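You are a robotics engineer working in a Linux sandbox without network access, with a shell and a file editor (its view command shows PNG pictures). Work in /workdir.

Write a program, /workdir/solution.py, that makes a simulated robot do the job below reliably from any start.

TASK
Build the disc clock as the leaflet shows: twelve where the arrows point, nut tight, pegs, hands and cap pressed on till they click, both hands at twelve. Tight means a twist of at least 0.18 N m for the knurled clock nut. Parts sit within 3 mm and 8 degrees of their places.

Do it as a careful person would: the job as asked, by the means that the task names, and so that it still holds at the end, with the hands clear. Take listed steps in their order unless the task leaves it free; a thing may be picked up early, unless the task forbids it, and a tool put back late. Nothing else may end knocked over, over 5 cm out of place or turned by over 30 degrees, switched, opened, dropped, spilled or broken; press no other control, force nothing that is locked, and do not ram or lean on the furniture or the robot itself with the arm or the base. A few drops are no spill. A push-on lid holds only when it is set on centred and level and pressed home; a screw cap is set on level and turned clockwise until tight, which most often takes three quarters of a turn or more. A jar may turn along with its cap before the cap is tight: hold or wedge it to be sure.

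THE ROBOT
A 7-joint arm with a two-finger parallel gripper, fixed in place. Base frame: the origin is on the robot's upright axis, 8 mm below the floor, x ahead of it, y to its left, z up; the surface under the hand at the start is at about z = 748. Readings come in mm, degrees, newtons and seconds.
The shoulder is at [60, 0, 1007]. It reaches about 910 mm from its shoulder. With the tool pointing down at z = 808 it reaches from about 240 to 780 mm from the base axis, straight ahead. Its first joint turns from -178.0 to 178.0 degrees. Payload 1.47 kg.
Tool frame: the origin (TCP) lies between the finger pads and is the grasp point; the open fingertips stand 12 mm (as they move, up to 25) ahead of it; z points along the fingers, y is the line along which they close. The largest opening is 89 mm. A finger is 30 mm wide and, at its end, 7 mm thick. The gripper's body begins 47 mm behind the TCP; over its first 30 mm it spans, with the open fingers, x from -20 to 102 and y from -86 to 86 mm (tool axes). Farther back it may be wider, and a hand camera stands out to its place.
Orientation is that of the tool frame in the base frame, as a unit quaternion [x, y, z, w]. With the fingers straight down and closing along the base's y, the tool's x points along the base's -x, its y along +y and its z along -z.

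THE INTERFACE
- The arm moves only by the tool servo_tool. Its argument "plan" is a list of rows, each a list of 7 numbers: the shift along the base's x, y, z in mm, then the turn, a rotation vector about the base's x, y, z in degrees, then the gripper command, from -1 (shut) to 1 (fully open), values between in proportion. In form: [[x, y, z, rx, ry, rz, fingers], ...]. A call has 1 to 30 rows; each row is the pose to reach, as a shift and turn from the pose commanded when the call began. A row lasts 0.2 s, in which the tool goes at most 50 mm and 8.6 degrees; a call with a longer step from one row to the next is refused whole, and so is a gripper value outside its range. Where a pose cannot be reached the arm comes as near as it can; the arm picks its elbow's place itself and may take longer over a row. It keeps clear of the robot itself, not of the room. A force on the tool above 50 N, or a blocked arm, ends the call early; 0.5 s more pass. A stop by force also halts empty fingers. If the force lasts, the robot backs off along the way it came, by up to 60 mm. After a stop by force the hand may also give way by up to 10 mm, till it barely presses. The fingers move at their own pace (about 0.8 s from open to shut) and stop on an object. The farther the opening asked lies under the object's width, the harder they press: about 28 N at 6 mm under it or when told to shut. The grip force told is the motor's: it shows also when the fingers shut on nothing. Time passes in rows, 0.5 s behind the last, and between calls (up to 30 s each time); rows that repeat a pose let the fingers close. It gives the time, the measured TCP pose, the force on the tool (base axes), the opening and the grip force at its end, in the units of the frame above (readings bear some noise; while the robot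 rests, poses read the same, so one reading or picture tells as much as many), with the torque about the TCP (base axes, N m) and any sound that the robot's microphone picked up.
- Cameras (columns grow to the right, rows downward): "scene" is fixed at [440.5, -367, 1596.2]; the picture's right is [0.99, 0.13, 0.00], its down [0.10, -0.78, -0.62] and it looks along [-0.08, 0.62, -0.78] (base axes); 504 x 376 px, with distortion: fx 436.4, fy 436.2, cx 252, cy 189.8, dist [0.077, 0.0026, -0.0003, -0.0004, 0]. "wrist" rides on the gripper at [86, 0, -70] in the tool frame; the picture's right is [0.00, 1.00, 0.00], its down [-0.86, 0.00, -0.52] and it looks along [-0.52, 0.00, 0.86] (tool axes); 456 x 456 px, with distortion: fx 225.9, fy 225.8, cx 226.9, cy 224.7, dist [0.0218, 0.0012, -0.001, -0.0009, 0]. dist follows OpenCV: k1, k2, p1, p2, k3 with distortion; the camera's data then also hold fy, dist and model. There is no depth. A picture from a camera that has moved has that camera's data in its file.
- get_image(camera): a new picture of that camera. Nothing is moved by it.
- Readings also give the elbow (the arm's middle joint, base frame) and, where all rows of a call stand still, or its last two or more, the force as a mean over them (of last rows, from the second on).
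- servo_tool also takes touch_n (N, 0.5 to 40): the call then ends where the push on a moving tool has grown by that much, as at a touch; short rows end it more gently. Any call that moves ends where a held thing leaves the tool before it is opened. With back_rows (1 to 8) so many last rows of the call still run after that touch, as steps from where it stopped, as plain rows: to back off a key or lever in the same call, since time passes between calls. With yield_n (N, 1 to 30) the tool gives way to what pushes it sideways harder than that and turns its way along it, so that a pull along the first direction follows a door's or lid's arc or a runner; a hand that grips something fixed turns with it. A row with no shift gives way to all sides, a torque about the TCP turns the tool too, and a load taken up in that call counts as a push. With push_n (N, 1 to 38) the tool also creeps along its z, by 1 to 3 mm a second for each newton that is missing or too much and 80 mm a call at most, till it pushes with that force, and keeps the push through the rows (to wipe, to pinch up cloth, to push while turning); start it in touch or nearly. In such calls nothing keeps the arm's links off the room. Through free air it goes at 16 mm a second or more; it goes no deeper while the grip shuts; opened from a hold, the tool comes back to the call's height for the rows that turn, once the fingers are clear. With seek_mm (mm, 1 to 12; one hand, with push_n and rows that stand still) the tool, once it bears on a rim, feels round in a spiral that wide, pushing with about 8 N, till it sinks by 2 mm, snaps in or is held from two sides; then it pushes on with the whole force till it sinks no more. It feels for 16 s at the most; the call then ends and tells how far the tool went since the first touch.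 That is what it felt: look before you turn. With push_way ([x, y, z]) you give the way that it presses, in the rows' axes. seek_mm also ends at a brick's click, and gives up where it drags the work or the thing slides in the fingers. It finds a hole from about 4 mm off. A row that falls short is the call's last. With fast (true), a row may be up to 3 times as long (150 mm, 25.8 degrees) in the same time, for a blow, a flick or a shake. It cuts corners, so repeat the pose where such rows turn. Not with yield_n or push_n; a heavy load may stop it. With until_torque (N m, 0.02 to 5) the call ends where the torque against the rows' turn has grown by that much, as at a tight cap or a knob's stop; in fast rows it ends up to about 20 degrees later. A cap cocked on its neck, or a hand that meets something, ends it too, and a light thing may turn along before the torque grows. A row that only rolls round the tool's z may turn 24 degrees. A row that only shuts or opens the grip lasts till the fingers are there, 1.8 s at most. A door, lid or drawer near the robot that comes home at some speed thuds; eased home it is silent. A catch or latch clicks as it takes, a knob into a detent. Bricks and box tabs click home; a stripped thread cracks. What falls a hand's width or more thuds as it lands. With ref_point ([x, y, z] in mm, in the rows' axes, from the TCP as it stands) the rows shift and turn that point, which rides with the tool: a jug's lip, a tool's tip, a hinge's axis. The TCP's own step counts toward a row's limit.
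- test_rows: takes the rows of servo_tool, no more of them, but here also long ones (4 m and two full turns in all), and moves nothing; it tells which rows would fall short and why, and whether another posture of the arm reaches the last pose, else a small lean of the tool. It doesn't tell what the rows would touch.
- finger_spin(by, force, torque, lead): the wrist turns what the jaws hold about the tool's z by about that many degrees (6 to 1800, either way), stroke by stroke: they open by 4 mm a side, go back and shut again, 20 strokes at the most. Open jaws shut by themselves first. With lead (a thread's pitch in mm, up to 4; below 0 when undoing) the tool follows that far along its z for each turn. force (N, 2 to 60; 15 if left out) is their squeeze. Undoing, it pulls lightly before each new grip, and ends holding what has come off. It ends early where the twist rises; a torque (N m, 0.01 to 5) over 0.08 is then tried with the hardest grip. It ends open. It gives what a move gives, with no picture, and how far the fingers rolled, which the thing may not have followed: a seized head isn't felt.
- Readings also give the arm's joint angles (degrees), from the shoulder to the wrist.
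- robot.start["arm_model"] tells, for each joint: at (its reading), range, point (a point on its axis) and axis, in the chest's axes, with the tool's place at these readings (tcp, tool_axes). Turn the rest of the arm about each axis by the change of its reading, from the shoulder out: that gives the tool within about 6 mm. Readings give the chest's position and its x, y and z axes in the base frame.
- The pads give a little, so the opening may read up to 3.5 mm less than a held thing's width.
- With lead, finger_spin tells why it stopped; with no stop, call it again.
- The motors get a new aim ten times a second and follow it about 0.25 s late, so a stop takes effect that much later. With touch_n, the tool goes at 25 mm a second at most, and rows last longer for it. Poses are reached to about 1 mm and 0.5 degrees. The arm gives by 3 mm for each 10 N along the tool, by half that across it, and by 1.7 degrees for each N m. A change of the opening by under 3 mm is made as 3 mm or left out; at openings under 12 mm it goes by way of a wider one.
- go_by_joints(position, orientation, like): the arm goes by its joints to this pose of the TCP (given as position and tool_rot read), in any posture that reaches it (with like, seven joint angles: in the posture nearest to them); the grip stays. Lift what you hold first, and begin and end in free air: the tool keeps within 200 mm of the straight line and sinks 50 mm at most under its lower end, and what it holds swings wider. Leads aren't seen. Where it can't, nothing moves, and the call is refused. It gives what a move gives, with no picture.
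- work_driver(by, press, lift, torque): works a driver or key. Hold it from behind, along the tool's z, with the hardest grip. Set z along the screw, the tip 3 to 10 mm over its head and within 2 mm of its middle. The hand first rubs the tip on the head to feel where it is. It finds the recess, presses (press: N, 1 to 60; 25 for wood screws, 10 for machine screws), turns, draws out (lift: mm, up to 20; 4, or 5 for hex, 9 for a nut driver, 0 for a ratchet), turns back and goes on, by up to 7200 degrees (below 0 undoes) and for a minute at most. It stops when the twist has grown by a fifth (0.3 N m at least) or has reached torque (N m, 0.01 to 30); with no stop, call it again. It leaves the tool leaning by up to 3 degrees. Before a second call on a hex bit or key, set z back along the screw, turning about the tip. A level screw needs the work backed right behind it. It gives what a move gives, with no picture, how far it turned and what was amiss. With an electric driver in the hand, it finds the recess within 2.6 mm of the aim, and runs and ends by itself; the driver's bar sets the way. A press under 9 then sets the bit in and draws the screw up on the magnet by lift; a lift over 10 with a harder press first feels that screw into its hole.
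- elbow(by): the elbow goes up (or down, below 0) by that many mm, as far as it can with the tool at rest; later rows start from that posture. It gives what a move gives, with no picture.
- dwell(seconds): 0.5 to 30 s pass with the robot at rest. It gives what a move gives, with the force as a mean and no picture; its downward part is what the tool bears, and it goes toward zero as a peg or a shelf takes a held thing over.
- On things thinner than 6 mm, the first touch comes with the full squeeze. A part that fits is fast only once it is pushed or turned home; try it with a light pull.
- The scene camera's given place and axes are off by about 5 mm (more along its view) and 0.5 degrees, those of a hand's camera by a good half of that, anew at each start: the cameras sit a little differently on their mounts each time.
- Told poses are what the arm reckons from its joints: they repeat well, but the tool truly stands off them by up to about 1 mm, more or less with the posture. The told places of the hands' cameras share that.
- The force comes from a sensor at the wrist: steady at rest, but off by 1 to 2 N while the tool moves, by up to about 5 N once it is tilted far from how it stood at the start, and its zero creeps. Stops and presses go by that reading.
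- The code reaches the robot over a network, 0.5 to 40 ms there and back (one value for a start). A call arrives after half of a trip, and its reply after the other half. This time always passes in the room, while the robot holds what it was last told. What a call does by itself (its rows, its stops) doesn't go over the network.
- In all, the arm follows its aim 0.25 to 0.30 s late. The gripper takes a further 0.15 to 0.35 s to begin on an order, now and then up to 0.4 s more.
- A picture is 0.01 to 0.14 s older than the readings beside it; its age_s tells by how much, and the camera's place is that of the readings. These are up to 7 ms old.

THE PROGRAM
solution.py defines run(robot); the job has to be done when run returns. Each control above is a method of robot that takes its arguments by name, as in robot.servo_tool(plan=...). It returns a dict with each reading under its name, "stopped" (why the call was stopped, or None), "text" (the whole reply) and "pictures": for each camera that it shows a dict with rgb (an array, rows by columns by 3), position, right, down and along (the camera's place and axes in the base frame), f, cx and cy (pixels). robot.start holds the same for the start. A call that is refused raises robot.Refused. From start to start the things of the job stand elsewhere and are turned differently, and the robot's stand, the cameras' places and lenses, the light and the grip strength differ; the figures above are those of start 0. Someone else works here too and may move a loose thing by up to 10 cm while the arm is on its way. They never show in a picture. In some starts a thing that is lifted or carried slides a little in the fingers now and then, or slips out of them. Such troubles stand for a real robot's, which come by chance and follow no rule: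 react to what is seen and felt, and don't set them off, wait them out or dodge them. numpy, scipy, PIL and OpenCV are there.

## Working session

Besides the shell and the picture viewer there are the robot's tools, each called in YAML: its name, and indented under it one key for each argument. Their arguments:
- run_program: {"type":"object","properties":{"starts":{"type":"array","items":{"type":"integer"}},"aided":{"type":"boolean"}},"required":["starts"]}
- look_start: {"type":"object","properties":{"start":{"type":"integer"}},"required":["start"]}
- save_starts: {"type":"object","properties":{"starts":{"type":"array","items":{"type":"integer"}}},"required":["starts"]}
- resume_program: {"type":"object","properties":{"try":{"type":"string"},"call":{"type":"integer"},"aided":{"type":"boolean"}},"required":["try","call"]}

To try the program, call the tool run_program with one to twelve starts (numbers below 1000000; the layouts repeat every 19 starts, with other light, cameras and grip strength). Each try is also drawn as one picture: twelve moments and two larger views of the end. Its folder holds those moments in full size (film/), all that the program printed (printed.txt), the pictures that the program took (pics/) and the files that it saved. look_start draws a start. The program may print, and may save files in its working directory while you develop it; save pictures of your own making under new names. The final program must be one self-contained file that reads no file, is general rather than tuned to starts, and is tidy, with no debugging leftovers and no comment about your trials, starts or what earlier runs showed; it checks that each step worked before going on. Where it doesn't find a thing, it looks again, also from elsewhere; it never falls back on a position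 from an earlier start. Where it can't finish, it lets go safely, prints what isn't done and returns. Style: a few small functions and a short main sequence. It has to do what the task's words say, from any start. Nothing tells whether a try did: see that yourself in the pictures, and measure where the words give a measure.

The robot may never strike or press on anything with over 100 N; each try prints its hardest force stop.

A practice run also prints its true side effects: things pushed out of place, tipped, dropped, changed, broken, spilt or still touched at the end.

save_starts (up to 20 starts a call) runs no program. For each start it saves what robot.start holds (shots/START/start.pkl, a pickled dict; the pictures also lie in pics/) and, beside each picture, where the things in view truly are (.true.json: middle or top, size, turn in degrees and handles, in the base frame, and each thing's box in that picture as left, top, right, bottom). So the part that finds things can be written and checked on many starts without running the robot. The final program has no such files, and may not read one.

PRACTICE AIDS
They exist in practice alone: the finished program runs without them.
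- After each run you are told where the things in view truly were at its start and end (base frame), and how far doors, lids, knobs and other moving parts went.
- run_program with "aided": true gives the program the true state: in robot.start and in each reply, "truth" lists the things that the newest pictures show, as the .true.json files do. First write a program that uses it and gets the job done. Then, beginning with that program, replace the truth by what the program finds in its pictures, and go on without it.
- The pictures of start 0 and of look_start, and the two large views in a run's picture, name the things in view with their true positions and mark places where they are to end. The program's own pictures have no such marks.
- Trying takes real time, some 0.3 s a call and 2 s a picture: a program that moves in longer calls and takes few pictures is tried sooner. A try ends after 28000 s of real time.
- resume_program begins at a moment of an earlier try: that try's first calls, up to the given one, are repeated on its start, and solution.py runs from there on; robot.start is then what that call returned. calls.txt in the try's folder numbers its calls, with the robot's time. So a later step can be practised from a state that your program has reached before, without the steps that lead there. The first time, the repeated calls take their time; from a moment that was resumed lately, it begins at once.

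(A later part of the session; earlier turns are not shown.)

```bash
cd /workdir && cat src/70_steps.py; cat mk.py
```

```text
# ---------------------------------------------------------------- the face

SEARCH = [(0, 0), (1, 0), (-1, 0), (0, 1), (0, -1)]


def scoop(face, tilt, depth, opening, lift):
    """The tool pose with the lower finger so deep under the face's rim, and the rim raised by lift."""
    return (face @ turned(z=FREE_SIDE) @ shifted(FACE.radius, 0, lift) @ turned(y=-90 - tilt)
            @ shifted(opening / 2, 0, depth - tip_of(opening)) @ turned(z=-90))


def measure_face(bench):
    views = bench.look_round(apply(bench.face.pose, FACE.height * UP + [0, 12, 0]), [(200, 25), (240, 25)])
    face, match = fit(DIAL, bench.face.pose, views, [10, 10, 8, 3, 3, 5], (12, 8, 5, 3, 2, 2))
    if match < 0.5:
        raise Trouble("the face is not where it was")
    bench.face.pose = toward_twelve(face, views)
    return bench.face.pose


def clear_the_way(bench):
    """Moves the parts aside that the face would cover or the level hand would touch."""
    reserved = [Part(WORK_ROOM, placed(frame, [*frame[:2, 3], bench.jig[2, 3]])) for frame in (bench.jig, bench.face.pose)]
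    room = Relief(reserved, bench.jig[:3, 3])
    for _ in range(12):
        in_the_way = [part for part in bench.loose if room.under(part.middle) > room.table + 1]
        if not in_the_way:
            return
        rearrange(bench, bench.examine(in_the_way[0]), reserved)


def draw_out(arm, face):
    """Draws the lower finger out from under the face."""
    away = pose(50 * (face @ turned(z=FREE_SIDE))[:3, 0]) @ arm.pose
    if arm.move(away, step=4):
        arm.move(away, step=4)


def lift_face(bench):
    """Slides a finger under the face's rim, levels the hand and shuts it; gives the face's pose in the hand."""
    arm, face = bench.arm, bench.face.pose
    outward = (face @ turned(z=FREE_SIDE))[:3, 0]
    bench.travel(pose(45 * outward) @ scoop(face, 31, 23, 34, -1.5), 34)
    if not arm.move(scoop(face, 31, 23, 34, -1.5), step=8, rest=2):
        arm.move(scoop(face, 30, 23, 34, 4), pose(-3 * outward) @ scoop(face, 10, 23, 20, 29), opening=[34, 20], step=4, rest=2)
        if abs(arm.grip(0) - FACE.height) < 4:
            arm.move(scoop(face, 0, 23, 15, 70), step=10, rest=2)
            return inv(scoop(face, 0, 23, 15, 0)) @ face
        arm.move(scoop(face, 31, 23, 34, -1.5), opening=34, step=4, rest=2)
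    draw_out(arm, face)
    raise Trouble("the fingers missed the face")


def release_face(bench, held, place):
    """Lets the face, which hangs just over its place, tip onto it."""
    arm = bench.arm
    lift, depth = (inv(place) @ arm.pose @ held)[2, 3], FACE.radius - norm(apply(inv(held), 25 * UP)[:2])
    arm.move(scoop(place, 3, depth, 20, lift), opening=20, rest=3)
    arm.move(scoop(place, 13, depth, 26, 13), opening=26, step=2, rest=1)
    draw_out(arm, place)
    bench.face.pose = place


def lower_face(bench, held, seat):
    """Brings the face down over the spindle, or else back to where it lay."""
    arm = bench.arm
    for x, y in SEARCH:
        aim = shifted(2 * x, 2 * y) @ seat
        for height in (64, 58):
            if arm.reading["width"] < FACE.height - 4:
                raise Trouble("the face slipped out")
            held = inv(arm.pose) @ fit(FACE, arm.pose @ held, [bench.look()], [8, 8, 1, 1, 1, 0], (12, 8, 5, 3, 2))[0]
            arm.move(shifted(z=height) @ aim @ inv(held), step=20, rest=3)
        arm.move(shifted(z=22) @ aim @ inv(held), step=2, rest=2, touch_n=4)
        if (inv(seat) @ arm.pose @ held)[2, 3] < 27:
            return release_face(bench, held, aim)
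        arm.move(shifted(z=64) @ aim @ inv(held), step=10, rest=2)
    arm.move(*[shifted(z=height) @ bench.face.pose @ inv(held) for height in (70, 27)], step=15, rest=2)
    release_face(bench, held, bench.face.pose)
    raise Trouble("the face does not go over the spindle")


def is_mounted(bench, seat):
    return (abs(step_between(seat, measure_face(bench))) < [4, 4, 2.5, 1.5, 1.5, 5]).all()


def mount_face(bench, attempt):
    seat = bench.jig @ shifted(z=JIG.height)
    clear_the_way(bench)
    if not is_mounted(bench, seat):
        lower_face(bench, lift_face(bench), seat)
        if not is_mounted(bench, seat):
            raise Trouble("the face does not sit on the movement")


# ---------------------------------------------------------------- the small parts

@dataclass
class Step:
    shape: Shape
    height: float       # of the seated part's foot over the face
    entry: float        # how far over its seat the part first meets the hole or the spindle
    started: float      # how near to its seat it has to be before it is let go
    force: float        # with which it is pushed there
    hour: int = 0       # of a peg


def seat_of(bench, step):
    if step.hour:
        return bench.face.pose @ turned(z=-30 * step.hour) @ shifted(83, 0, FACE.height + step.height)
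    axis = next((part for part in bench.built if part.shape is NUT), bench.face).middle
    return pose([*axis[:2], bench.face.pose[2, 3] + FACE.height + step.height], (0, 0, bearing(bench.face.pose[:, 0])))


def inspect_spindle(bench, step):
    """Finds the spindle's axis anew, as the movement has play in its jig; gives the step's part if it is on it."""
    seat = seat_of(bench, step)
    views = bench.look_round(bench.face.middle + 40 * UP)
    for nut in (part for part in bench.built if part.shape is NUT):
        nut.pose, _ = fit(NUT, nut.pose, views, [3, 3, 1, 0, 0, 0], visible=bench.relief([nut]).in_sight)
    guesses = [shifted(z=rise) @ seat @ pose(step.shape.middle, (roll, 0, 0)) @ pose(-step.shape.middle)
               for rise in (0, 5) for roll in (0, 180)[:1 + bool(step.shape.length)]]
    part = Part(step.shape, *best_fit(step.shape, guesses, views, [1, 1, 4, 5, 5, 15], (10, 6, 4, 3, 2)))
    if part.match < 0.38 or part.pose[2, 3] < seat[2, 3] - 2.5:
        return None
    bench.loose = [part] + [other for other in bench.loose if other.shape is not step.shape]
    return part


def choose(bench, shape, seat, attempt):
    """The loose part of that kind to take next: one on the face, then those that lie, then the nearest."""
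    for wide in (False, True, None):
        parts = [part for part in bench.loose if part.shape is shape]
        parts = [part for part in parts if apart(part.middle, bench.face.middle) < FACE.radius] or parts
        if parts:
            parts.sort(key=lambda part: (tilt_of(part.pose) < UPRIGHT, apart(part.middle, seat[:3, 3])))
            return parts[attempt // 2 % len(parts)]
        if wide is not None:
            bench.scan(wide)
    raise Trouble(f"no {shape.name} is to be seen")


def is_within(part, seat, height):
    """Whether the part stands no more than so high over its seat, in line with it."""
    if part is None:
        return False
    off = inv(seat) @ part.pose
    return norm(off[:2, 3]) < 3 and off[2, 3] < height and tilt_of(off) < 20 and not (part.shape.length and abs(bearing(off[:, 0])) > 4)


def find_hole(bench, view, seat):
    """A peg's seat as the picture shows it. The clock turns a little in its jig as the pegs go in."""
    hole, match = fit(HOLE, shifted(z=6) @ seat, [view], [3, 3, 0, 0, 0, 0], (12, 8, 5, 3, 2))
    if match < 0.5:
        return seat
    turn = bearing(hole[:3, 3] - bench.face.middle) - bearing(seat[:3, 3] - bench.face.middle)
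    bench.face.pose = spun(bench.face.pose, 0, 0, wrapped(turn))
    return shifted(z=-6) @ hole


def insert(bench, step, seat):
    """Starts the held part on its way into the hole or down the spindle, and lets it go."""
    arm, held = bench.arm, bench.held
    bench.travel(shifted(z=step.entry + 20) @ seat @ inv(held.pose))
    view = bench.look()
    if step.hour:
        seat = find_hole(bench, view, seat)
    seen, match = fit(held.shape, arm.pose @ held.pose, [view], [3, 0.1, 0.1, 0, 0, 2], (12, 8, 5, 3, 2), axes=arm.pose)
    if match > 0.4 and apart(seen[:3, 3], (arm.pose @ held.pose)[:3, 3]) > 2.5:
        held.pose = inv(arm.pose) @ seen
    height = step.entry + 6
    for x, y in SEARCH:
        aim = shifted(x, y) @ seat @ inv(held.pose)
        bench.expect_free(arm.move(shifted(z=height) @ aim, step=6, rest=5))
        idle = arm.upward_force
        arm.move(shifted(z=1) @ aim, step=1.5, rest=1, touch_n=3)
        deepest = arm.slide_down(step.force) if step.force else arm.pose
        bench.expect_free(None)
        if (deepest @ held.pose)[2, 3] < seat[2, 3] + step.started or arm.clicked:
            arm.settle(idle)
            return let_go(bench)
        arm.move(shifted(z=4) @ arm.pose, rest=1)
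        height = (arm.pose @ held.pose)[2, 3] - seat[2, 3]
    raise Trouble(f"the {held.shape.name} does not go on")


def tighten(bench, nut, seat):
    arm = bench.arm
    tool = placed(pointing(arm.outward(nut.middle)), [*nut.middle[:2], seat[2, 3] + tip_of(26) + 3.5])
    for _ in range(5):
        bench.travel(shifted(z=8) @ tool, 36)
        arm.move(tool, step=4)
        arm.call("finger_spin", by=900, force=15, torque=0.25, lead=0.75)
        if "torque asked" in arm.reading["text"]:
            return
    raise Trouble("the nut does not get tight")


def press(bench, part, limit):
    """Presses a part home with the fingertips, which stand astride the spindle where that sticks out."""
    arm, opening = bench.arm, 9 if part.shape.length else 0
    tool = placed(pointing(arm.outward(part.middle)), part.pose[:3, 3] + (part.shape.height + tip_of(opening)) * UP)
    bench.travel(shifted(z=6) @ tool, opening)
    arm.move(shifted(z=-3) @ tool, step=1, touch_n=2)
    arm.press_down(limit)
    if opening:
        arm.grip(20)
    if not arm.clicked:
        raise Trouble(f"the {part.shape.name} did not click")


def fetch(bench, part, seat):
    """Takes the part upright, once it has been stood up or moved as needed; gives the seat, turned to suit the grip."""
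    for _ in range(5):
        if tilt_of(part.pose) < UPRIGHT:
            part.pose, relief = pose(part.middle - part.shape.middle, (0, 0, bearing(part.pose[:, 0]))), bench.relief([part])
            for grasp in grasps(bench, part, True, (0, 6, 12)):
                place = way_down(bench, relief, part, grasp, [shifted(z=1) @ seat], not part.shape.length)
                if place is not None:
                    pick(bench, part, grasp)
                    return shifted(z=-1) @ place
        part = bench.examine(rearrange(bench, part))
    raise Trouble(f"the {part.shape.name} cannot be set upright")


def mount(bench, attempt, step):
    part = None if step.hour else inspect_spindle(bench, step)
    arm, seat = bench.arm, seat_of(bench, step)
    part = part or bench.examine(choose(bench, step.shape, seat, attempt))
    anew = not is_within(part, seat, step.started + 4) or attempt % 3 == 2 and not arm.clicked and step.shape is not NUT
    if anew:
        part = insert(bench, step, fetch(bench, part, seat))
        if not arm.clicked:
            part = bench.examine(part) if step.hour else inspect_spindle(bench, step)
            if not is_within(part, seat_of(bench, step), step.started + 4):
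                raise Trouble(f"the {step.shape.name} did not stay in line with its seat")
    if step.shape is NUT:
        tighten(bench, part, seat)
        part = inspect_spindle(bench, step)
    if step.shape in (DISC, NUT):
        measure_face(bench)
        if not is_within(part, seat_of(bench, step), 2):
            raise Trouble(f"the {step.shape.name} is not down on its seat")
    elif not arm.clicked:
        press(bench, part, 22 if anew else 34)
    bench.loose.remove(part)
    bench.built.append(Part(step.shape, seat_of(bench, step)))
    arm.clicked = False


STEPS = ([Step(DISC, 0, 35, 2, 4), Step(NUT, 6, 29, 6, 3)]
         + [Step(RED_PEG, -6, 8, 10, 0, hour) for hour in (12, 3, 6, 9)]
         + [Step(BROWN_PEG, -6, 8, 10, 0, hour) for hour in (1, 2, 11, 4, 10, 5, 7, 8)]
         + [Step(HOUR_HAND, 15, 20, 5.5, 10), Step(MINUTE_HAND, 22.5, 12.5, 7, 10), Step(CAP, 30, 5, 3, 10)])


# ---------------------------------------------------------------- the job

def put_aside(bench):
    if bench.held:
        part = Part(bench.held.shape, bench.arm.pose @ bench.held.pose)
        grasp = Grasp(bench.arm.pose, round(bench.arm.reading["width"]), 0, 0)
        hanging = Part(part.shape, pointing(0) @ bench.held.pose)
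        places = [pose(spot - way.lowest) @ way.pose for way in (part, hanging) for spot in free_spots(bench, part)]
        place = way_down(bench, bench.relief(), part, grasp, places, drop=13)
        if place is None:
            raise Trouble(f"there is no room to put the {part.shape.name} down")
        set_down(bench, place)


def persist(action, bench, *arguments, tries=8):
    """Tries a step till it works; between the tries it empties the hand and looks for parts that went astray."""
    for attempt in range(tries):
        try:
            put_aside(bench)
            if attempt and action is not survey and len(bench.loose + bench.built) != len(STEPS):
                bench.scan(wide=attempt > 1)
            return action(bench, attempt, *arguments)
        except Trouble:
            if attempt == tries - 1:
                raise


def check_clock(bench):
    views = bench.look_round(bench.face.middle + 45 * UP, [(200, 25), (240, 25)])
    for step, part in zip(STEPS[2:], bench.built[2:]):
        seen, match = fit(part.shape, part.pose, views, [3, 3, 3, 0, 0, 10], (8, 5, 3, 2), visible=bench.relief([part]).in_sight)
        if match > 0.4 and not is_within(Part(part.shape, seen), seat_of(bench, step), 3):
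            print(f"The {part.shape.name} looks out of place.")


def build(bench):
    persist(survey, bench, tries=4)
    persist(mount_face, bench, tries=4)
    for step in STEPS:
        persist(mount, bench, step)
    check_clock(bench)


def give_up(bench, trouble):
    left = [step.shape.name for step in STEPS[len(bench.built):]]
    print(f"Stopped, as {trouble}. Not mounted: {', '.join(left)}.")
    with suppress(Trouble):
        put_aside(bench)
    with suppress(Trouble):
        bench.arm.grip(min(bench.arm.reading["width"] + 8, WIDEST))
        bench.arm.move(shifted(z=80) @ bench.arm.pose, step=10)


def run(robot):
    bench = Bench(robot)
    try:
        build(bench)
    except Trouble as trouble:
        give_up(bench, trouble)
import sys,glob,base64
# mk.py final | mk.py [state.pk] [stop=N] [skip=a,b]
s=''.join(open(f).read() for f in sorted(glob.glob('src/*.py')))
A=sys.argv[1:]; O=dict(a.split('=') for a in A if '=' in a); F=[a for a in A if a.endswith('.pk')]
if 'final' not in A:
    s+=open('dev/spy.py').read()+f"STOP={O.get('stop',999)}\nSKIP=[{O.get('skip','')}]\n"
    s+=f'STATE=pickle.loads(base64.b64decode({base64.b64encode(open(F[0],"rb").read())!r}))\n' if F else 'STATE=None\n'
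    s+=open('dev/hook.py').read()+''.join(open(a).read() for a in A if a.endswith('.py'))
open('solution.py','w').write(s); compile(s,'solution.py','exec')
```

```bash
cd /workdir && cat dev/spy.py dev/hook.py; echo ------; cat dev/y5.py; echo -----; cat T; cat L; cat P; cat t_rel.py
```

```text
import sys, pickle, time, base64, traceback
np.set_printoptions(suppress=True,linewidth=200,precision=1)
LOG=open('log.txt','w')
def log(*a): print(*a,file=LOG,flush=True)
class Spy:
    SKIP=('time','position','tool_rot','wrist_','width','gripper_force','joint','elbow','chest','truth','mean force')
    def __init__(s,robot): s.r=robot; s.start=robot.start; s.Refused=robot.Refused; s.n=0; s.K=np.eye(4); s.last=robot.start; s.truth=None
    def __getattr__(s,name):
        def f(**kw):
            s.n+=1
            a={k:(len(v) if k=='plan' else np.round(v,1).tolist() if k in('push_way','like') else v) for k,v in kw.items() if k not in('position','orientation')}
            try: r=getattr(s.r,name)(**kw)
            except s.Refused as e: log(f'#{s.n}',name,a,'REFUSED',e); raise
            s.truth=r.get('truth')
            if name=='get_image':
                r['reading']={k:v for k,v in s.last.items() if k not in('pictures','truth')}; pickle.dump(r,open(f'im_{s.n:04d}.pkl','wb')); log(f'#{s.n} image')
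            elif 'position' in r:
                s.last=r
                log(f'#{s.n}',name[:5],a or '',f"t{r['time']:.0f}",apply(s.K,r['position']),'F',s.K[:3,:3]@r['wrist_force'],'w',r['width'],'q',np.round(r['joint angles']).astype(int)[[2,4,6]],s.near(r),' | '.join(l for l in r['text'].split('\n') if not l.startswith(s.SKIP)))
            else: log(f'#{s.n}',name,r['text'])
            return r
        return f
    def near(s,r):
        if not r.get('truth'): return ''
        T=pose(r['position'],Rotation.from_quat(r['tool_rot']).as_rotvec(degrees=True)); tip=apply(T,[0,0,22])
        t=min(r['truth'],key=lambda t:norm(t['centre']-tip)-(15 if 'hand' in t['name'] else 0))
        if norm(t['centre']-tip)>70: return ''
        return f"<{t['name'][6:11]} {apply(s.K,t['centre'])} in{apply(inv(T),t['centre'])} tilt {t['tilt']}/{180-tilt_of(T):.0f}>"
import functools
_B=[None]; R=None
def _K(): return inv(_B[0].jig@turned(z=-90)@shifted(-255))
def pd(p): return f'{p.shape.name} {apply(_K(),p.middle)} t{tilt_of(p.pose):.0f} y{bearing((_K()@p.pose)[:,0 if tilt_of(p.pose)<5 or p.shape.length else 2]):.0f} m{p.match:.2f}'
def tru(p):
    if not R.truth: return ''
    c=apply(p.pose,(p.shape.corners.min(0)+p.shape.corners.max(0))/2); T=[t for t in R.truth if p.shape.name in t['name']]
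    if not T: return '<->'
    t=min(T,key=lambda t:norm(t['centre']-c)); return f"<true{_K()[:3,:3]@(t['centre']-c)} t{t['tilt']}>"
def hook(owner,name,after=None,before=None):
    d=globals() if owner is None else None; f=d[name] if d else getattr(owner,name)
    @functools.wraps(f)
    def g(*a,**k):
        if before: before(*a,**k)
        r=f(*a,**k)
        if after: after(r,*a,**k)
        return r
    if d: d[name]=g
    else: setattr(owner,name,g)
SH={s.name:s for s in list(globals().values()) if isinstance(s,Shape)}
def _save(action,b,*a,**k):
    f=lambda L:[(p.shape.name,p.pose) for p in L if p]
    log(f'=== {action.__name__} {[(s.shape.name,s.hour) for s in a if isinstance(s,Step)]} call {R.n} cpu {time.process_time():.0f} real {time.time()-T0:.0f}')
    pickle.dump(dict(n=R.n,k=_N[0],mount=b.camera.mount,wood=b.camera.wood,jig=b.jig,fixtures=f(b.fixtures),loose=f(b.loose),built=f(b.built),face=f([b.face]),opening=b.arm.opening,model=R.start['arm_model']),open(f'state_{R.n:04d}.pk','wb'))
_N=[0]; _persist=persist
def persist(action,b,*a,**k):
    _N[0]+=1
    if STATE and _N[0]<STATE['k']: return
    if _N[0]>STOP or _N[0] in SKIP: return
    _save(action,b,*a); return _persist(action,b,*a,**k)
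def _init(r,b,robot):
    _B[0]=b
    if STATE:
        S=STATE; f=lambda L:[Part(SH[n],p) for n,p in L]
        b.camera.mount,b.camera.wood,b.jig,b.arm.opening=S['mount'],S['wood'],S['jig'],S['opening']
        b.fixtures,b.loose,b.built,b.face=f(S['fixtures']),f(S['loose']),f(S['built']),f(S['face'])[0]; R.K=_K()
hook(Bench,'__init__',_init)
hook(Trouble,'__init__',lambda r,e,m:log('!!! TROUBLE',m,'call',R.n))
hook(None,'find_fixtures',lambda *a:setattr(R,'K',_K()))
hook(Bench,'scan',lambda r,b,*a,**k:log('scan',len(b.loose),'; '.join(pd(p) for p in b.loose if len(b.loose)+len(b.built)!=17)))
hook(Bench,'examine',lambda r,b,p:log('examined',pd(r),tru(r),'im',R.n))
hook(None,'pick',lambda r,b,p,g:log(f'picked sc{g.score:.2f} o{g.opening-g.width} lean{180-tilt_of(g.tool):.0f} w{b.arm.reading["width"]} at',apply(b.held.pose,p.shape.middle),tru(Part(p.shape,b.arm.pose@b.held.pose))))
hook(None,'let_go',lambda r,b:log('let go',pd(r),tru(r)))
hook(None,'measure_face',lambda r,b:log('face',pd(b.face),tru(b.face)))
def _push(r,arm,*f):
    b=_B[0]; p=Part(b.held.shape,r@b.held.pose)
    log(' slide',f,'CLICK'*arm.clicked,apply(_K(),p.pose[:3,3]),tru(Part(b.held.shape,arm.pose@b.held.pose)))
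hook(Arm,'slide_down',_push)
_P=[0,0]
hook(Arm,'press_down',lambda r,arm,f:log(' press',4+3*(R.n-_P[0]-2),'CLICK'*arm.clicked,_K()[:3,:3]@(arm.pose[:3,3]-_P[1]),R.near(R.last)),lambda arm,f:_P.__setitem__(slice(0,2),[R.n,arm.pose[:3,3]]))
def _fit(r,shape,where,*a,**k):
    who=sys._getframe(2).f_code.co_name
    if who not in('refined','best_fit','<listcomp>','find_fixtures'):
        d=step_between(where,r[0]); log(f' fit {who} {shape.name} {_K()[:3,:3]@d[:3]} {d[3:] if norm(d[3:])>.5 else ""} m{r[1]:.2f}')
hook(None,'fit',_fit)
_run=run
def run(robot):
    global R,T0
    T0=time.time(); R=Spy(robot)
    if STATE: R.start=dict(R.start,arm_model=STATE['model']); R.n=STATE['n']
    try: _run(R)
    except Exception: log(traceback.format_exc()); raise
    log(f'END call {R.n} cpu {time.process_time():.0f} real {time.time()-T0:.0f}')
hook(None,'inspect_spindle',lambda r,b,s:log('on spindle',r and pd(r)))
hook(None,'best_fit',lambda r,sh,*a:log(' best_fit',pd(Part(sh,*r))) if sh in SMALL_PARTS else 0)
------
def build(b):
    a=b.arm; a.opening=0; f0=np.array(a.reading['wrist_force']); w=round(a.reading['width'])
    t=min(R.start['truth'],key=lambda t:norm(t['centre']-apply(a.pose,[0,0,22]))); foot=apply(inv(a.pose),np.array(t['centre'])-9*UP)*[1,0,1]
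    def st(t=''): log('S',t,f"{apply(_K()@a.pose,foot)} F{_K()[:3,:3]@(a.reading['wrist_force']-f0)} {R.near(R.last)[7:].split('in')[0]} {R.near(R.last).split('tilt')[-1]}",'CLICK'*a.clicked)
    def rock(d): a.move(a.pose@pose(foot,(d,0,0))@pose(-foot),step=1,rest=2); st(f'rock{d}')
    def down(d): a.move(shifted(z=-d)@a.pose,step=1,rest=1,touch_n=3); st('down')
    top=a.pose
    for ang in (8,11,14):
        down(12); rock(ang); down(6); rock(-ang); down(3)
        a.move(shifted(z=1)@a.pose,rest=3); st('up'); 
        if ang<14: a.move(shifted(z=10)@a.pose,step=2,rest=3); a.move(top,rest=3); st('top')
    a.grip(w+8); st('open')
-----
#!/bin/bash
# T run : troubles per step
for d in $(ls -d runs/$1*); do echo -n "## ${d#runs/}: "; grep -E '^===|TROUBLE|^END|Error' $d/log.txt | sed "s/=== mount \[('\(...\)[^,]*, \([0-9]*\))\] call \([0-9]*\).*/\1\2@\3/; s/=== \([a-z_]*\).*/\1/; s/!!! TROUBLE the /!/; s/ call \([0-9]*\)$/#\1/" | grep -v 'found no way' | tr '\n' ' '; echo; done
#!/bin/bash
for d in $(ls -d runs/$1*); do echo "##### $d"; grep -v '^#' $d/log.txt | cut -c1-${2:-220}; tail -4 $d/printed.txt; done
#!/bin/bash
# compact per-call details
./D $1 $2 $3 300 | sed 's/ t[0-9]* \[/ [/; s/ q \[[^]]*\]//; s/{like[^}]*}//; s/<[a-z ]*\[/<[/; s/ in\[[^]]*\]//; s/, yield_n: 1/y/; s/push_n: /p/; s/touch_n: /t/; s/\[ /[/g; s/\. / /g;s/ \]/]/g; s/tilt /t/' | cut -c1-150
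# releases over holes in all runs: residual force, tilt, height before and after
import re,glob,sys
import numpy as np
pat=re.compile(r'^#(\d+) (\w+) +(\{.*?\})? ?t\d+ \[(.*?)\] F \[(.*?)\] w ([\d.]+) q .*?<(.{5}) \[(.*?)\] in\[(.*?)\] tilt (\d+)/')
v=lambda s:np.array(s.split(),float)
for f in sorted(sum((glob.glob(f'runs/{r}*/log.txt') for r in sys.argv[1:]),[])):
    L=[m.groups() for m in map(pat.match,open(f)) if m]
    for a,b in zip(L,L[1:]):
        c=v(a[7]); 
        if 12<float(a[5])<21 and float(b[5])>float(a[5])+.5 and a[6] in('brown','red p') and abs(np.hypot(c[0]-255,c[1])-83)<4 and c[2]<62 and float(a[5])<(15 if a[6]=='brown' else 20.5) and v(a[8])[2]<28:
            d=v(b[7])-c; ok=np.linalg.norm(d[:2])<2.5 and int(b[9])<12 and b[6]==a[6]
            print(f[5:8],f[14:16],a[0],a[6][:3],'dF',(v(a[4])-v(b[4])).round(1),'z',c[2],'t',a[9],'->',*((f'{v(b[7])[2]} t{b[9]}',) if ok else ('POP',)))
```

```bash
cd /workdir && ./T 036; ls runs | tail -30; nproc; free -g
```

```text
## 036_start10: survey mount_face cen0@69 !centre disc slipped out#92 !centre disc cannot be taken where it lies#118 !centre disc cannot be taken where it lies#132 !centre disc cannot be taken where it lies#145 !centre disc cannot be taken where it lies#157 !centre disc cannot be taken where it lies#169 !centre disc cannot be taken where it lies#181 !centre disc cannot be taken where it lies#193 END call 195 cpu 36 real 278 
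## 036_start11: survey mount_face cen0@106 !centre disc cannot be taken where it lies#122 !centre disc cannot be taken where it lies#157 !centre disc cannot be taken where it lies#224 !centre disc cannot be taken where it lies#292 !centre disc cannot be taken where it lies#359 !centre disc cannot be taken where it lies#426 !centre disc cannot be taken where it lies#493 !centre disc cannot be taken where it lies#560 END call 562 cpu 162 real 727 
## 036_start13: survey mount_face cen0@72 nut0@118 red12@182 red3@225 red6@265 red9@304 bro1@345 bro2@424 bro11@501 bro4@561 bro10@624 bro5@664 bro7@703 bro8@742 hou0@780 min0@846 cap0@891 !cap did not click#940 END call 970 cpu 49 real 2467 
## 036_start14: survey mount_face cen0@71 nut0@118 red12@183 red3@266 red6@305 red9@345 bro1@385 bro2@464 !brown peg cannot be taken where it lies#474 !brown peg cannot be taken where it lies#493 bro11@608 !brown peg did not stay in line with its seat#662 bro4@720 bro10@780 bro5@841 bro7@880 !brown peg did not stay in line with its seat#909 bro8@962 hou0@1003 !hour hand cannot be taken where it lies#1019 !hour hand cannot be taken where it lies#1033 !hour hand cannot be taken where it lies#1047 !hour hand cannot be taken where it lies#1061 !hour hand cannot be taken where it lies#1075 !hour hand cannot be taken where it lies#1089 !hour hand cannot be taken where it lies#1103 !hour hand cannot be taken where it lies#1117 END call 1119 cpu 89 real 2476 
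## 036_start16: survey mount_face cen0@88 nut0@134 red12@199 !red peg did not stay in line with its seat#264 red3@346 red6@386 red9@425 bro1@465 bro2@525 bro11@584 bro4@626 bro10@664 !brown peg did not stay in line with its seat#693 bro5@750 !brown peg did not stay in line with its seat#779 bro7@854 bro8@894 hou0@932 min0@962 !minute hand did not stay in line with its seat#1004 cap0@1041 END call 1096 cpu 62 real 2590 
## 036_start18: survey mount_face cen0@71 nut0@120 red12@183 red3@240 red6@299 !red peg is not where it was#349 red9@397 !!! TROUBLE no red peg is to be seen#445 !!! TROUBLE no red peg is to be seen#503 !!! TROUBLE no red peg is to be seen#586 !!! TROUBLE no red peg is to be seen#670 !!! TROUBLE no red peg is to be seen#752 !!! TROUBLE no red peg is to be seen#834 !!! TROUBLE no red peg is to be seen#917 !!! TROUBLE no red peg is to be seen#999 END call 1001 cpu 285 real 1927 
## 036_start3: survey mount_face cen0@89 nut0@135 red12@198 red3@257 red6@293 red9@333 bro1@372 !brown peg is not where it was#446 bro2@547 bro11@629 bro4@690 bro10@767 bro5@807 bro7@846 bro8@888 hou0@928 min0@977 cap0@1026 END call 1123 cpu 66 real 2694 
## 036_start7: survey mount_face cen0@73 nut0@121 !!! TROUBLE a place cannot be seen#178 red12@203 red3@286 red6@324 red9@364 bro1@404 bro2@507 bro11@586 bro4@645 bro10@702 !brown peg is not where it was#731 !brown peg did not stay in line with its seat#796 bro5@853 bro7@892 bro8@931 !brown peg slipped out#946 !brown peg has moved#970 !brown peg has moved#982 !brown peg has moved#993 !brown peg has moved#1005 !brown peg has moved#1017 !brown peg has moved#1030 !brown peg has moved#1041 END call 1043 cpu 114 real 2300 
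029_start42
029_start44
029_start45
029_start46
029_start48
029_start49
029_start52
029_start54
029_start56
030_start38
030_start40
030_start44
030_start48
031_start48
032_start48
033_start48
034_start38
034_start40
034_start41
034_start44
035_start38
036_start10
036_start11
036_start13
036_start14
036_start16
036_start18
036_start3
036_start7
037_start38
2
               total        used        free      shared  buff/cache   available
Mem:               3           0           3           0           0           3
Swap:              0           0           0
```

```bash
cd /workdir && for s in 16 3 13 7 10; do echo "== $s"; tail -8 runs/036_start$s/printed.txt | cut -c1-400; ls runs/036_start$s | grep -v -E '^im_|^state_' | tr '\n' ' '; done; python t_rel.py 034 | awk '{print}' | tail -50
```

```text
== 16
calls.txt film film.png log.txt pics printed.txt solution.py == 3
calls.txt film film.png log.txt pics printed.txt solution.py == 13
calls.txt film film.png log.txt pics printed.txt solution.py == 7
Stopped, as the brown peg has moved. Not mounted: brown peg, hour hand, minute hand, cap.
calls.txt film film.png log.txt pics printed.txt solution.py == 10
Stopped, as the centre disc cannot be taken where it lies. Not mounted: centre disc, nut, red peg, red peg, red peg, red peg, brown peg, brown peg, brown peg, brown peg, brown peg, brown peg, brown peg, brown peg, hour hand, minute hand, cap.
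calls.txt film film.png log.txt pics printed.txt solution.py 034 38 236 red dF [-0.1  0.4  0.1] z 55.9 t 2 -> POP
034 38 278 red dF [-0.2  0.   0.5] z 55.9 t 0 -> 55.9 t0
034 38 321 red dF [0.2 0.3 0.5] z 54.9 t 0 -> 55.9 t0
034 38 358 red dF [0.  0.1 0.2] z 55.9 t 6 -> 55.9 t7
034 40 236 red dF [0.  0.  0.5] z 54.6 t 0 -> 55.6 t1
034 40 276 red dF [ 0.   0.1 -0.4] z 53.6 t 0 -> 53.6 t0
034 40 314 red dF [0.1 0.1 0. ] z 54.6 t 0 -> 54.6 t1
034 40 346 red dF [-0.2  0.8  0.5] z 53.6 t 1 -> 55.6 t2
034 40 384 red dF [0.  0.2 0.2] z 54.6 t 1 -> 54.6 t2
034 41 233 red dF [0.6 0.  0.2] z 55.4 t 0 -> 56.4 t0
034 41 272 red dF [-0.2 -0.1  0.1] z 56.4 t 0 -> 56.4 t1
034 41 311 red dF [0.2 0.1 0.1] z 55.4 t 0 -> 56.4 t0
034 41 349 red dF [ 0.2  0.1 -0.1] z 54.4 t 1 -> 55.4 t1
034 41 430 bro dF [0.4 0.2 0.4] z 56.4 t 3 -> 56.4 t4
034 41 519 bro dF [-0.1  0.3  0.9] z 53.4 t 1 -> 56.4 t3
034 41 577 bro dF [0.3 0.  0. ] z 56.4 t 3 -> 56.4 t3
034 41 675 bro dF [-0.1  0.1  0.4] z 55.4 t 0 -> 56.4 t0
034 41 714 bro dF [0.2 0.  0.6] z 53.4 t 2 -> 53.4 t2
034 41 750 bro dF [0.5 0.4 0.9] z 55.4 t 0 -> 56.4 t0
034 41 789 bro dF [0.  0.1 0.4] z 55.4 t 4 -> 56.4 t4
034 41 830 bro dF [0.1 0.  0.2] z 56.4 t 3 -> POP
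034 41 896 bro dF [0.1 0.1 0.6] z 55.4 t 1 -> 56.4 t1
034 41 1075 red dF [-0.3  0.   0.4] z 48.4 t 1 -> 48.4 t1
034 41 1116 red dF [ 0.1 -0.4  0.4] z 48.4 t 1 -> 48.4 t1
034 44 209 red dF [-0.2  0.5  0.3] z 53.1 t 0 -> 53.1 t0
034 44 248 red dF [ 0.3 -0.2  0.7] z 55.1 t 0 -> 56.1 t0
034 44 287 red dF [0.7 0.1 0.2] z 56.1 t 0 -> 56.1 t1
034 44 323 red dF [0.  0.2 0.7] z 54.1 t 0 -> 56.1 t0
034 44 383 bro dF [ 0.1 -0.4  0.5] z 55.1 t 0 -> 56.1 t1
034 44 447 bro dF [-0.3  0.   0.3] z 56.1 t 2 -> 56.1 t2
034 44 526 bro dF [ 0.1 -0.1  0.1] z 56.1 t 2 -> 56.1 t3
034 44 607 bro dF [-0.4  0.1  0.8] z 54.1 t 1 -> 54.1 t1
034 44 664 bro dF [-0.4 -0.1  1. ] z 54.1 t 2 -> 54.1 t2
034 44 737 bro dF [-0.3  0.4 -0.2] z 56.1 t 1 -> 56.1 t1
034 44 773 bro dF [-0.2  0.   0.8] z 54.1 t 2 -> 56.1 t4
034 44 811 bro dF [-0.1  0.1  1. ] z 55.1 t 1 -> 56.1 t1
```

```bash
cd /workdir && ./P 036_start16 978 1004 | cut -c1-170; grep -n -B3 -A3 'TROUBLE the minute' runs/036_start16/log.txt | grep -v '#' | cut -c1-200; echo; ./P 036_start13 912 966 | grep -v -E 'go_by|image' | cut -c1-190
```

```text
#978 go_by  [572 66.3 99.4] F [-0 -1.2 -0.1] w 88.7 
#979 {4} [572.3 66.4 72.5] F [-0 -1.2 0.3] w 88.7 
#980 image
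 fit pick minute hand [-0.2 -0 -0] m0.87
#981 {3} [572.3 66.4 72.7] F [-0.3 -1.1 0.1] w 28.3 
#982 {9, t5} [572 66 41.9] F [0.3 -1 0.1] w 28.3 
#983 {3} [572 66 41.9] F [0.2 -1.1 -0] w 16.0 
picked sc0.77 o12 lean6 w16.0 at [-10.1 -0 23] <->
#984 {3} [572.6 66 92.1] F [-0 -1.2 0.2] w 16.0 
#985 go_by  [254.9 8.1 128.7] F [0.5 -0.8 0.4] w 16.0 <[254.6 19.5 65.6] t0/6> 
#986 image
 fit insert minute hand [-0.1 -0.4 -0.1] m0.63
#987 {8} [255.1 7.4 113.4] F [-0.3 -1.3 0.5] w 16.0 <[254.6 19.5 65.6] t0/6> 
#988 {13, t3} [255.3 7.8 107.5] F [0.1 -1.2 0.6] w 16.0 <[254.6 19.5 65.6] t0/6> TOUCH6
#989 {7, p10y} [255.6 9.3 106.1] F [-0.6 -2.2 9.6] w 16.0 <[255.3 20.2 65.6] t0/6> 
#990 {7, p1y} [254.8 7.3 103] F [0 -1.4 -0.2] w 16.0 <[254.6 19.5 65.6] t0/6> 
 slide (10,) [255.2 1.6 78.7] <->
#991 {2} [255.1 7.7 106.8] F [0.5 -1.2 0.4] w 16.0 <[254.6 19.5 65.6] t0/6> 
#992 {6} [256 7.7 106.4] F [0.2 -1.3 0.1] w 16.0 <[254.6 19.5 65.6] t0/6> 
#993 {8, t3} [255.8 7.9 106.1] F [-0.2 -1.5 0.2] w 16.0 <[254.6 19.5 65.6] t0/6> TOUCH3
#994 {7, p10y} [255.1 7.1 96.5] F [-0.5 -2.1 3.5] w 16.0 <[254.6 19.5 65.6] t0/5> 
#995 {7, p1y} [255.1 7 96.8] F [-0.1 -0.9 0.4] w 16.0 <[254.6 19.5 65.6] t0/5> 
 slide (10,) [254.5 -0.9 69.1] <->
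#996 dwell {seconds: 1} [255.1 7 96.8] F [-0.2 -1.3 0.2] w 16.0 <[254.6 19.5 65.6] t0/5> 
#997 {3} [255.1 7 96.8] F [-0.2 -1.3 0.1] w 23.9 <[254.6 19.5 65.6] t0/5> 
let go minute hand [254.4 -0.9 72.9] t1 y88 m1.00 <->
#998 {3} [255.1 7 96.8] F [-0 -1.5 0.2] w 88.7 <[254.6 19.5 65.6] t0/5> 
#999 go_by  [234.1 1.6 129.9] F [0.1 -1.2 -0.3] w 88.7 <[254.6 19.5 65.6] t0/0> 
#1000 image
#1001 go_by  [260.2 19.8 130.4] F [0 -1.3 -0.2] w 88.7 <[254.6 19.5 65.6] t0/0> 
#1002 image
#1003 go_by  [274.3 -8.3 130.2] F [-0.2 -1.2 -0.2] w 88.7 <[254.6 19.5 65.6] t0/0> 
#1004 image
1238- fit inspect_spindle nut [-0.1 -0.2  0. ]  m0.57
1239- best_fit minute hand [254.3  -1.   73.9] t6 y84 m0.68
1240-on spindle minute hand [254.3  -1.   73.9] t6 y84 m0.68
1241:!!! TROUBLE the minute hand did not stay in line with its seat call 1004

#912 {3} [494.9 75.7 32.6] F [-0.5 -0.3 0.1] w 12.7 stops so far: 1, the hardest at 50 N
picked sc0.82 o12 lean0 w12.7 at [-11.5 -0 22.9] <->
#913 {5} [495.3 75.7 112.1] F [-0.4 -0.2 -0.2] w 12.7 stops so far: 1, the hardest at 50 N
 fit insert cap [-0.1 -0.8 0] m0.87
#916 {8} [255.8 11.8 113.4] F [-0.2 0.2 -0.1] w 12.7 <[255.9 19.8 65.1] t0/0> stops so far: 1, the hardest at 50 N
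#917 {8, t3} [256 11.9 104.1] F [-0.3 -0 2.1] w 12.7 <[255.9 19.8 65.1] t0/0> stops so far: 1, the hardest at 50 N
#918 {7, p10y} [256 12 104.] F [-0.3 -0.1 9] w 12.7 <[255.9 19.8 65.1] t0/0> stops so far: 1, the hardest at 50 N
#919 {7, p1y} [256 11.3 104.1] F [-0.2 -0.2 0.8] w 12.7 <[255.2 19 65.1] t0/0> stops so far: 1, the hardest at 50 N
 slide (10,) [254.6 0.6 77] <->
#920 dwell {seconds: 1} [256.2 11.3 104.1] F [-0.7 -0.7 0.4] w 12.7 <[255.9 19.8 65.1] t0/0> stops so far: 1, the hardest at 50 N
#921 {3} [256.2 11.3 104.1] F [-0.1 0.1 0.2] w 21.1 <[255.9 19.8 65.1] t0/0> stops so far: 1, the hardest at 50 N
let go cap [254.7 -0.2 81.2] t0 y78 m1.00 <->
#922 {3} [256.2 11.3 104.1] F [0 -0 0.2] w 88.8 <[255.9 19.8 65.1] t0/0> stops so far: 1, the hardest at 50 N
 fit inspect_spindle nut [0.1 -0 0.3] m0.53
 best_fit cap [254.3 0.1 81.6] t2 y89 m0.59
on spindle cap [254.3 0.1 81.6] t2 y89 m0.59
#929 {3} [234.5 -2.5 136.2] F [-0.4 -0.3 0.3] w 0.0 <[255.9 19.8 65.1] t0/0> stops so far: 1, the hardest at 50 N
#931 {4} [253.9 0.5 118.2] F [-0.1 -0.1 0.5] w 0.0 <[255.9 19.8 65.1] t0/0> stops so far: 1, the hardest at 50 N
#932 {10, t2} [253.9 0.6 112] F [-0.5 -0.5 0.5] w 0.0 <[255.9 19.8 65.1] t0/0> stops so far: 1, the hardest at 50 N | TOUCH8
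#933 {6, p4, push_way: [-0.2, -0.2, -1.0]} [253.8 0.8 111.9] F [-0.3 -1.3 4.9] w 0.0 <[255.9 19.8 65.1] t0/0> stops so far: 1, the hardest at 50 N
#934 {6, p7, push_way: [-0.2, -0.2, -1.0]} [253.8 0.7 111.8] F [-0.6 -0.4 6.9] w 0.0 <[255.9 19.8 65.1] t0/0> stops so far: 1, the hardest at 50 N
#935 {6, p10, push_way: [-0.2, -0.2, -1.0]} [253.9 0.9 111.8] F [-0.8 -1.9 10.3] w 0.0 <[255.9 19.8 65.1] t0/0> stops so far: 1, the hardest at 50 N
#936 {6, p13, push_way: [-0.2, -0.2, -1.0]} [253.8 1 111.7] F [-0.5 -2.3 14.5] w 0.0 <[255.9 19.8 65.1] t0/0> stops so far: 1, the hardest at 50 N
#937 {6, p16, push_way: [-0.2, -0.2, -1.0]} [253.8 1 111.6] F [-0.8 -1.5 16.9] w 0.0 <[255.9 19.8 65.1] t0/1> stops so far: 1, the hardest at 50 N
#938 {6, p19, push_way: [-0.2, -0.2, -1.0]} [253.8 1 111.6] F [-0.5 -1.5 19.6] w 0.0 <[255.9 19.8 65.1] t0/1> stops so far: 1, the hardest at 50 N
#939 {6, p22, push_way: [-0.2, -0.2, -1.0]} [253.8 1.2 111.5] F [-0.6 -4.1 24.5] w 0.0 <[255.9 19.8 65.1] t0/1> stops so far: 1, the hardest at 50 N
#940 {9, p1, push_way: [-0.2, -0.2, -1.0]} [253.8 0.9 112] F [-0.4 -0.3 0.4] w 0.0 <[255.9 19.8 65.1] t0/0> stops so far: 1, the hardest at 50 N
 press 22 [-0.2 0.3 0] <[255.9 19.8 65.1] t0/0>
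!!! TROUBLE the cap did not click call 940
#941 {2} [254 1 136.6] F [-0.6 -0.1 0.3] w 0.0 <[255.9 19.8 65.1] t0/0> stops so far: 1, the hardest at 50 N
#942 {3} [254 1.1 136.7] F [-0.8 -0.1 0.3] w 88.8 <[255.9 19.8 65.1] t0/0> stops so far: 1, the hardest at 50 N
 fit inspect_spindle nut [0.2 0.9 -0.2] m0.59
 best_fit cap [254.6 0.5 81.3] t3 y78 m0.66
on spindle cap [254.6 0.5 81.3] t3 y78 m0.66
#949 {3} [234.3 -1.9 136.8] F [-0.6 -0.4 0.4] w 0.0 <[255.9 19.8 65.1] t0/0> stops so far: 1, the hardest at 50 N
#951 {4} [253.8 0.7 117.4] F [-0.3 0.1 0.5] w 0.0 <[255.9 19.8 65.1] t0/0> stops so far: 1, the hardest at 50 N
#952 {9, t2} [254.7 0.8 111.8] F [-0.8 -0.5 1.8] w 0.0 <[255.9 19.8 65.1] t0/0> stops so far: 1, the hardest at 50 N | TOUCH8
#953 {6, p4, push_way: [-0.2, -0.2, -1.0]} [254.5 1 111.8] F [-0.6 -0.7 5.2] w 0.0 <[255.9 19.8 65.1] t0/0> stops so far: 1, the hardest at 50 N
#954 {6, p7, push_way: [-0.2, -0.2, -1.0]} [254.3 1.3 111.6] F [-0.4 -2.3 8.5] w 0.0 <[255.9 19.8 65.1] t0/0> stops so far: 1, the hardest at 50 N
#955 {6, p10, push_way: [-0.2, -0.2, -1.0]} [254.4 1.2 111.5] F [-0.7 -1.4 10.9] w 0.0 <[256.5 20.6 65.1] t0/0> stops so far: 1, the hardest at 50 N
#956 {6, p13, push_way: [-0.2, -0.2, -1.0]} [254.4 1.2 111.5] F [-0.3 -2 15.3] w 0.0 <[256.5 20.6 65.1] t0/1> stops so far: 1, the hardest at 50 N
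#957 {6, p16, push_way: [-0.2, -0.2, -1.0]} [254.4 1.2 111.4] F [-0.3 -3 17] w 0.0 <[256.5 20.6 65.1] t0/1> stops so far: 1, the hardest at 50 N
#958 {6, p19, push_way: [-0.2, -0.2, -1.0]} [254.4 1.1 111.3] F [-0.1 -3.7 21.2] w 0.0 <[255.9 19.8 65.1] t0/1> stops so far: 1, the hardest at 50 N
#959 {6, p22, push_way: [-0.2, -0.2, -1.0]} [254.5 1 111.3] F [-0.6 -3 23.4] w 0.0 <[255.9 19.8 65.1] t0/1> stops so far: 1, the hardest at 50 N
#960 {6, p25, push_way: [-0.2, -0.2, -1.0]} [254.4 1 111.2] F [-0.6 -4.9 27.1] w 0.0 <[256.5 20.6 65.1] t0/1> stops so far: 1, the hardest at 50 N
#961 {6, p28, push_way: [-0.2, -0.2, -1.0]} [254.2 0.5 110.2] F [-0.3 -6.4 31.4] w 0.0 <[256.5 20.6 65.1] t0/1> heard: snap | stops so far: 1, the har
#962 {9, p1, push_way: [-0.2, -0.2, -1.0]} [254.2 0.8 110.5] F [-0.6 -0.3 0.4] w 0.0 <[255.9 19.8 65.1] t0/0> stops so far: 1, the hardest at 50 N
 press 28 CLICK [-0.5 0 -1.3] <[255.9 19.8 65.1] t0/0>
#963 {2} [254.1 0.2 135.3] F [-0.3 -0.1 0.1] w 0.0 <[255.9 19.8 65.1] t0/0> stops so far: 1, the hardest at 50 N
#964 {3} [254.4 0.7 135.7] F [-0.7 -0.4 0.1] w 88.8 <[255.9 19.8 65.1] t0/0> stops so far: 1, the hardest at 50 N
```

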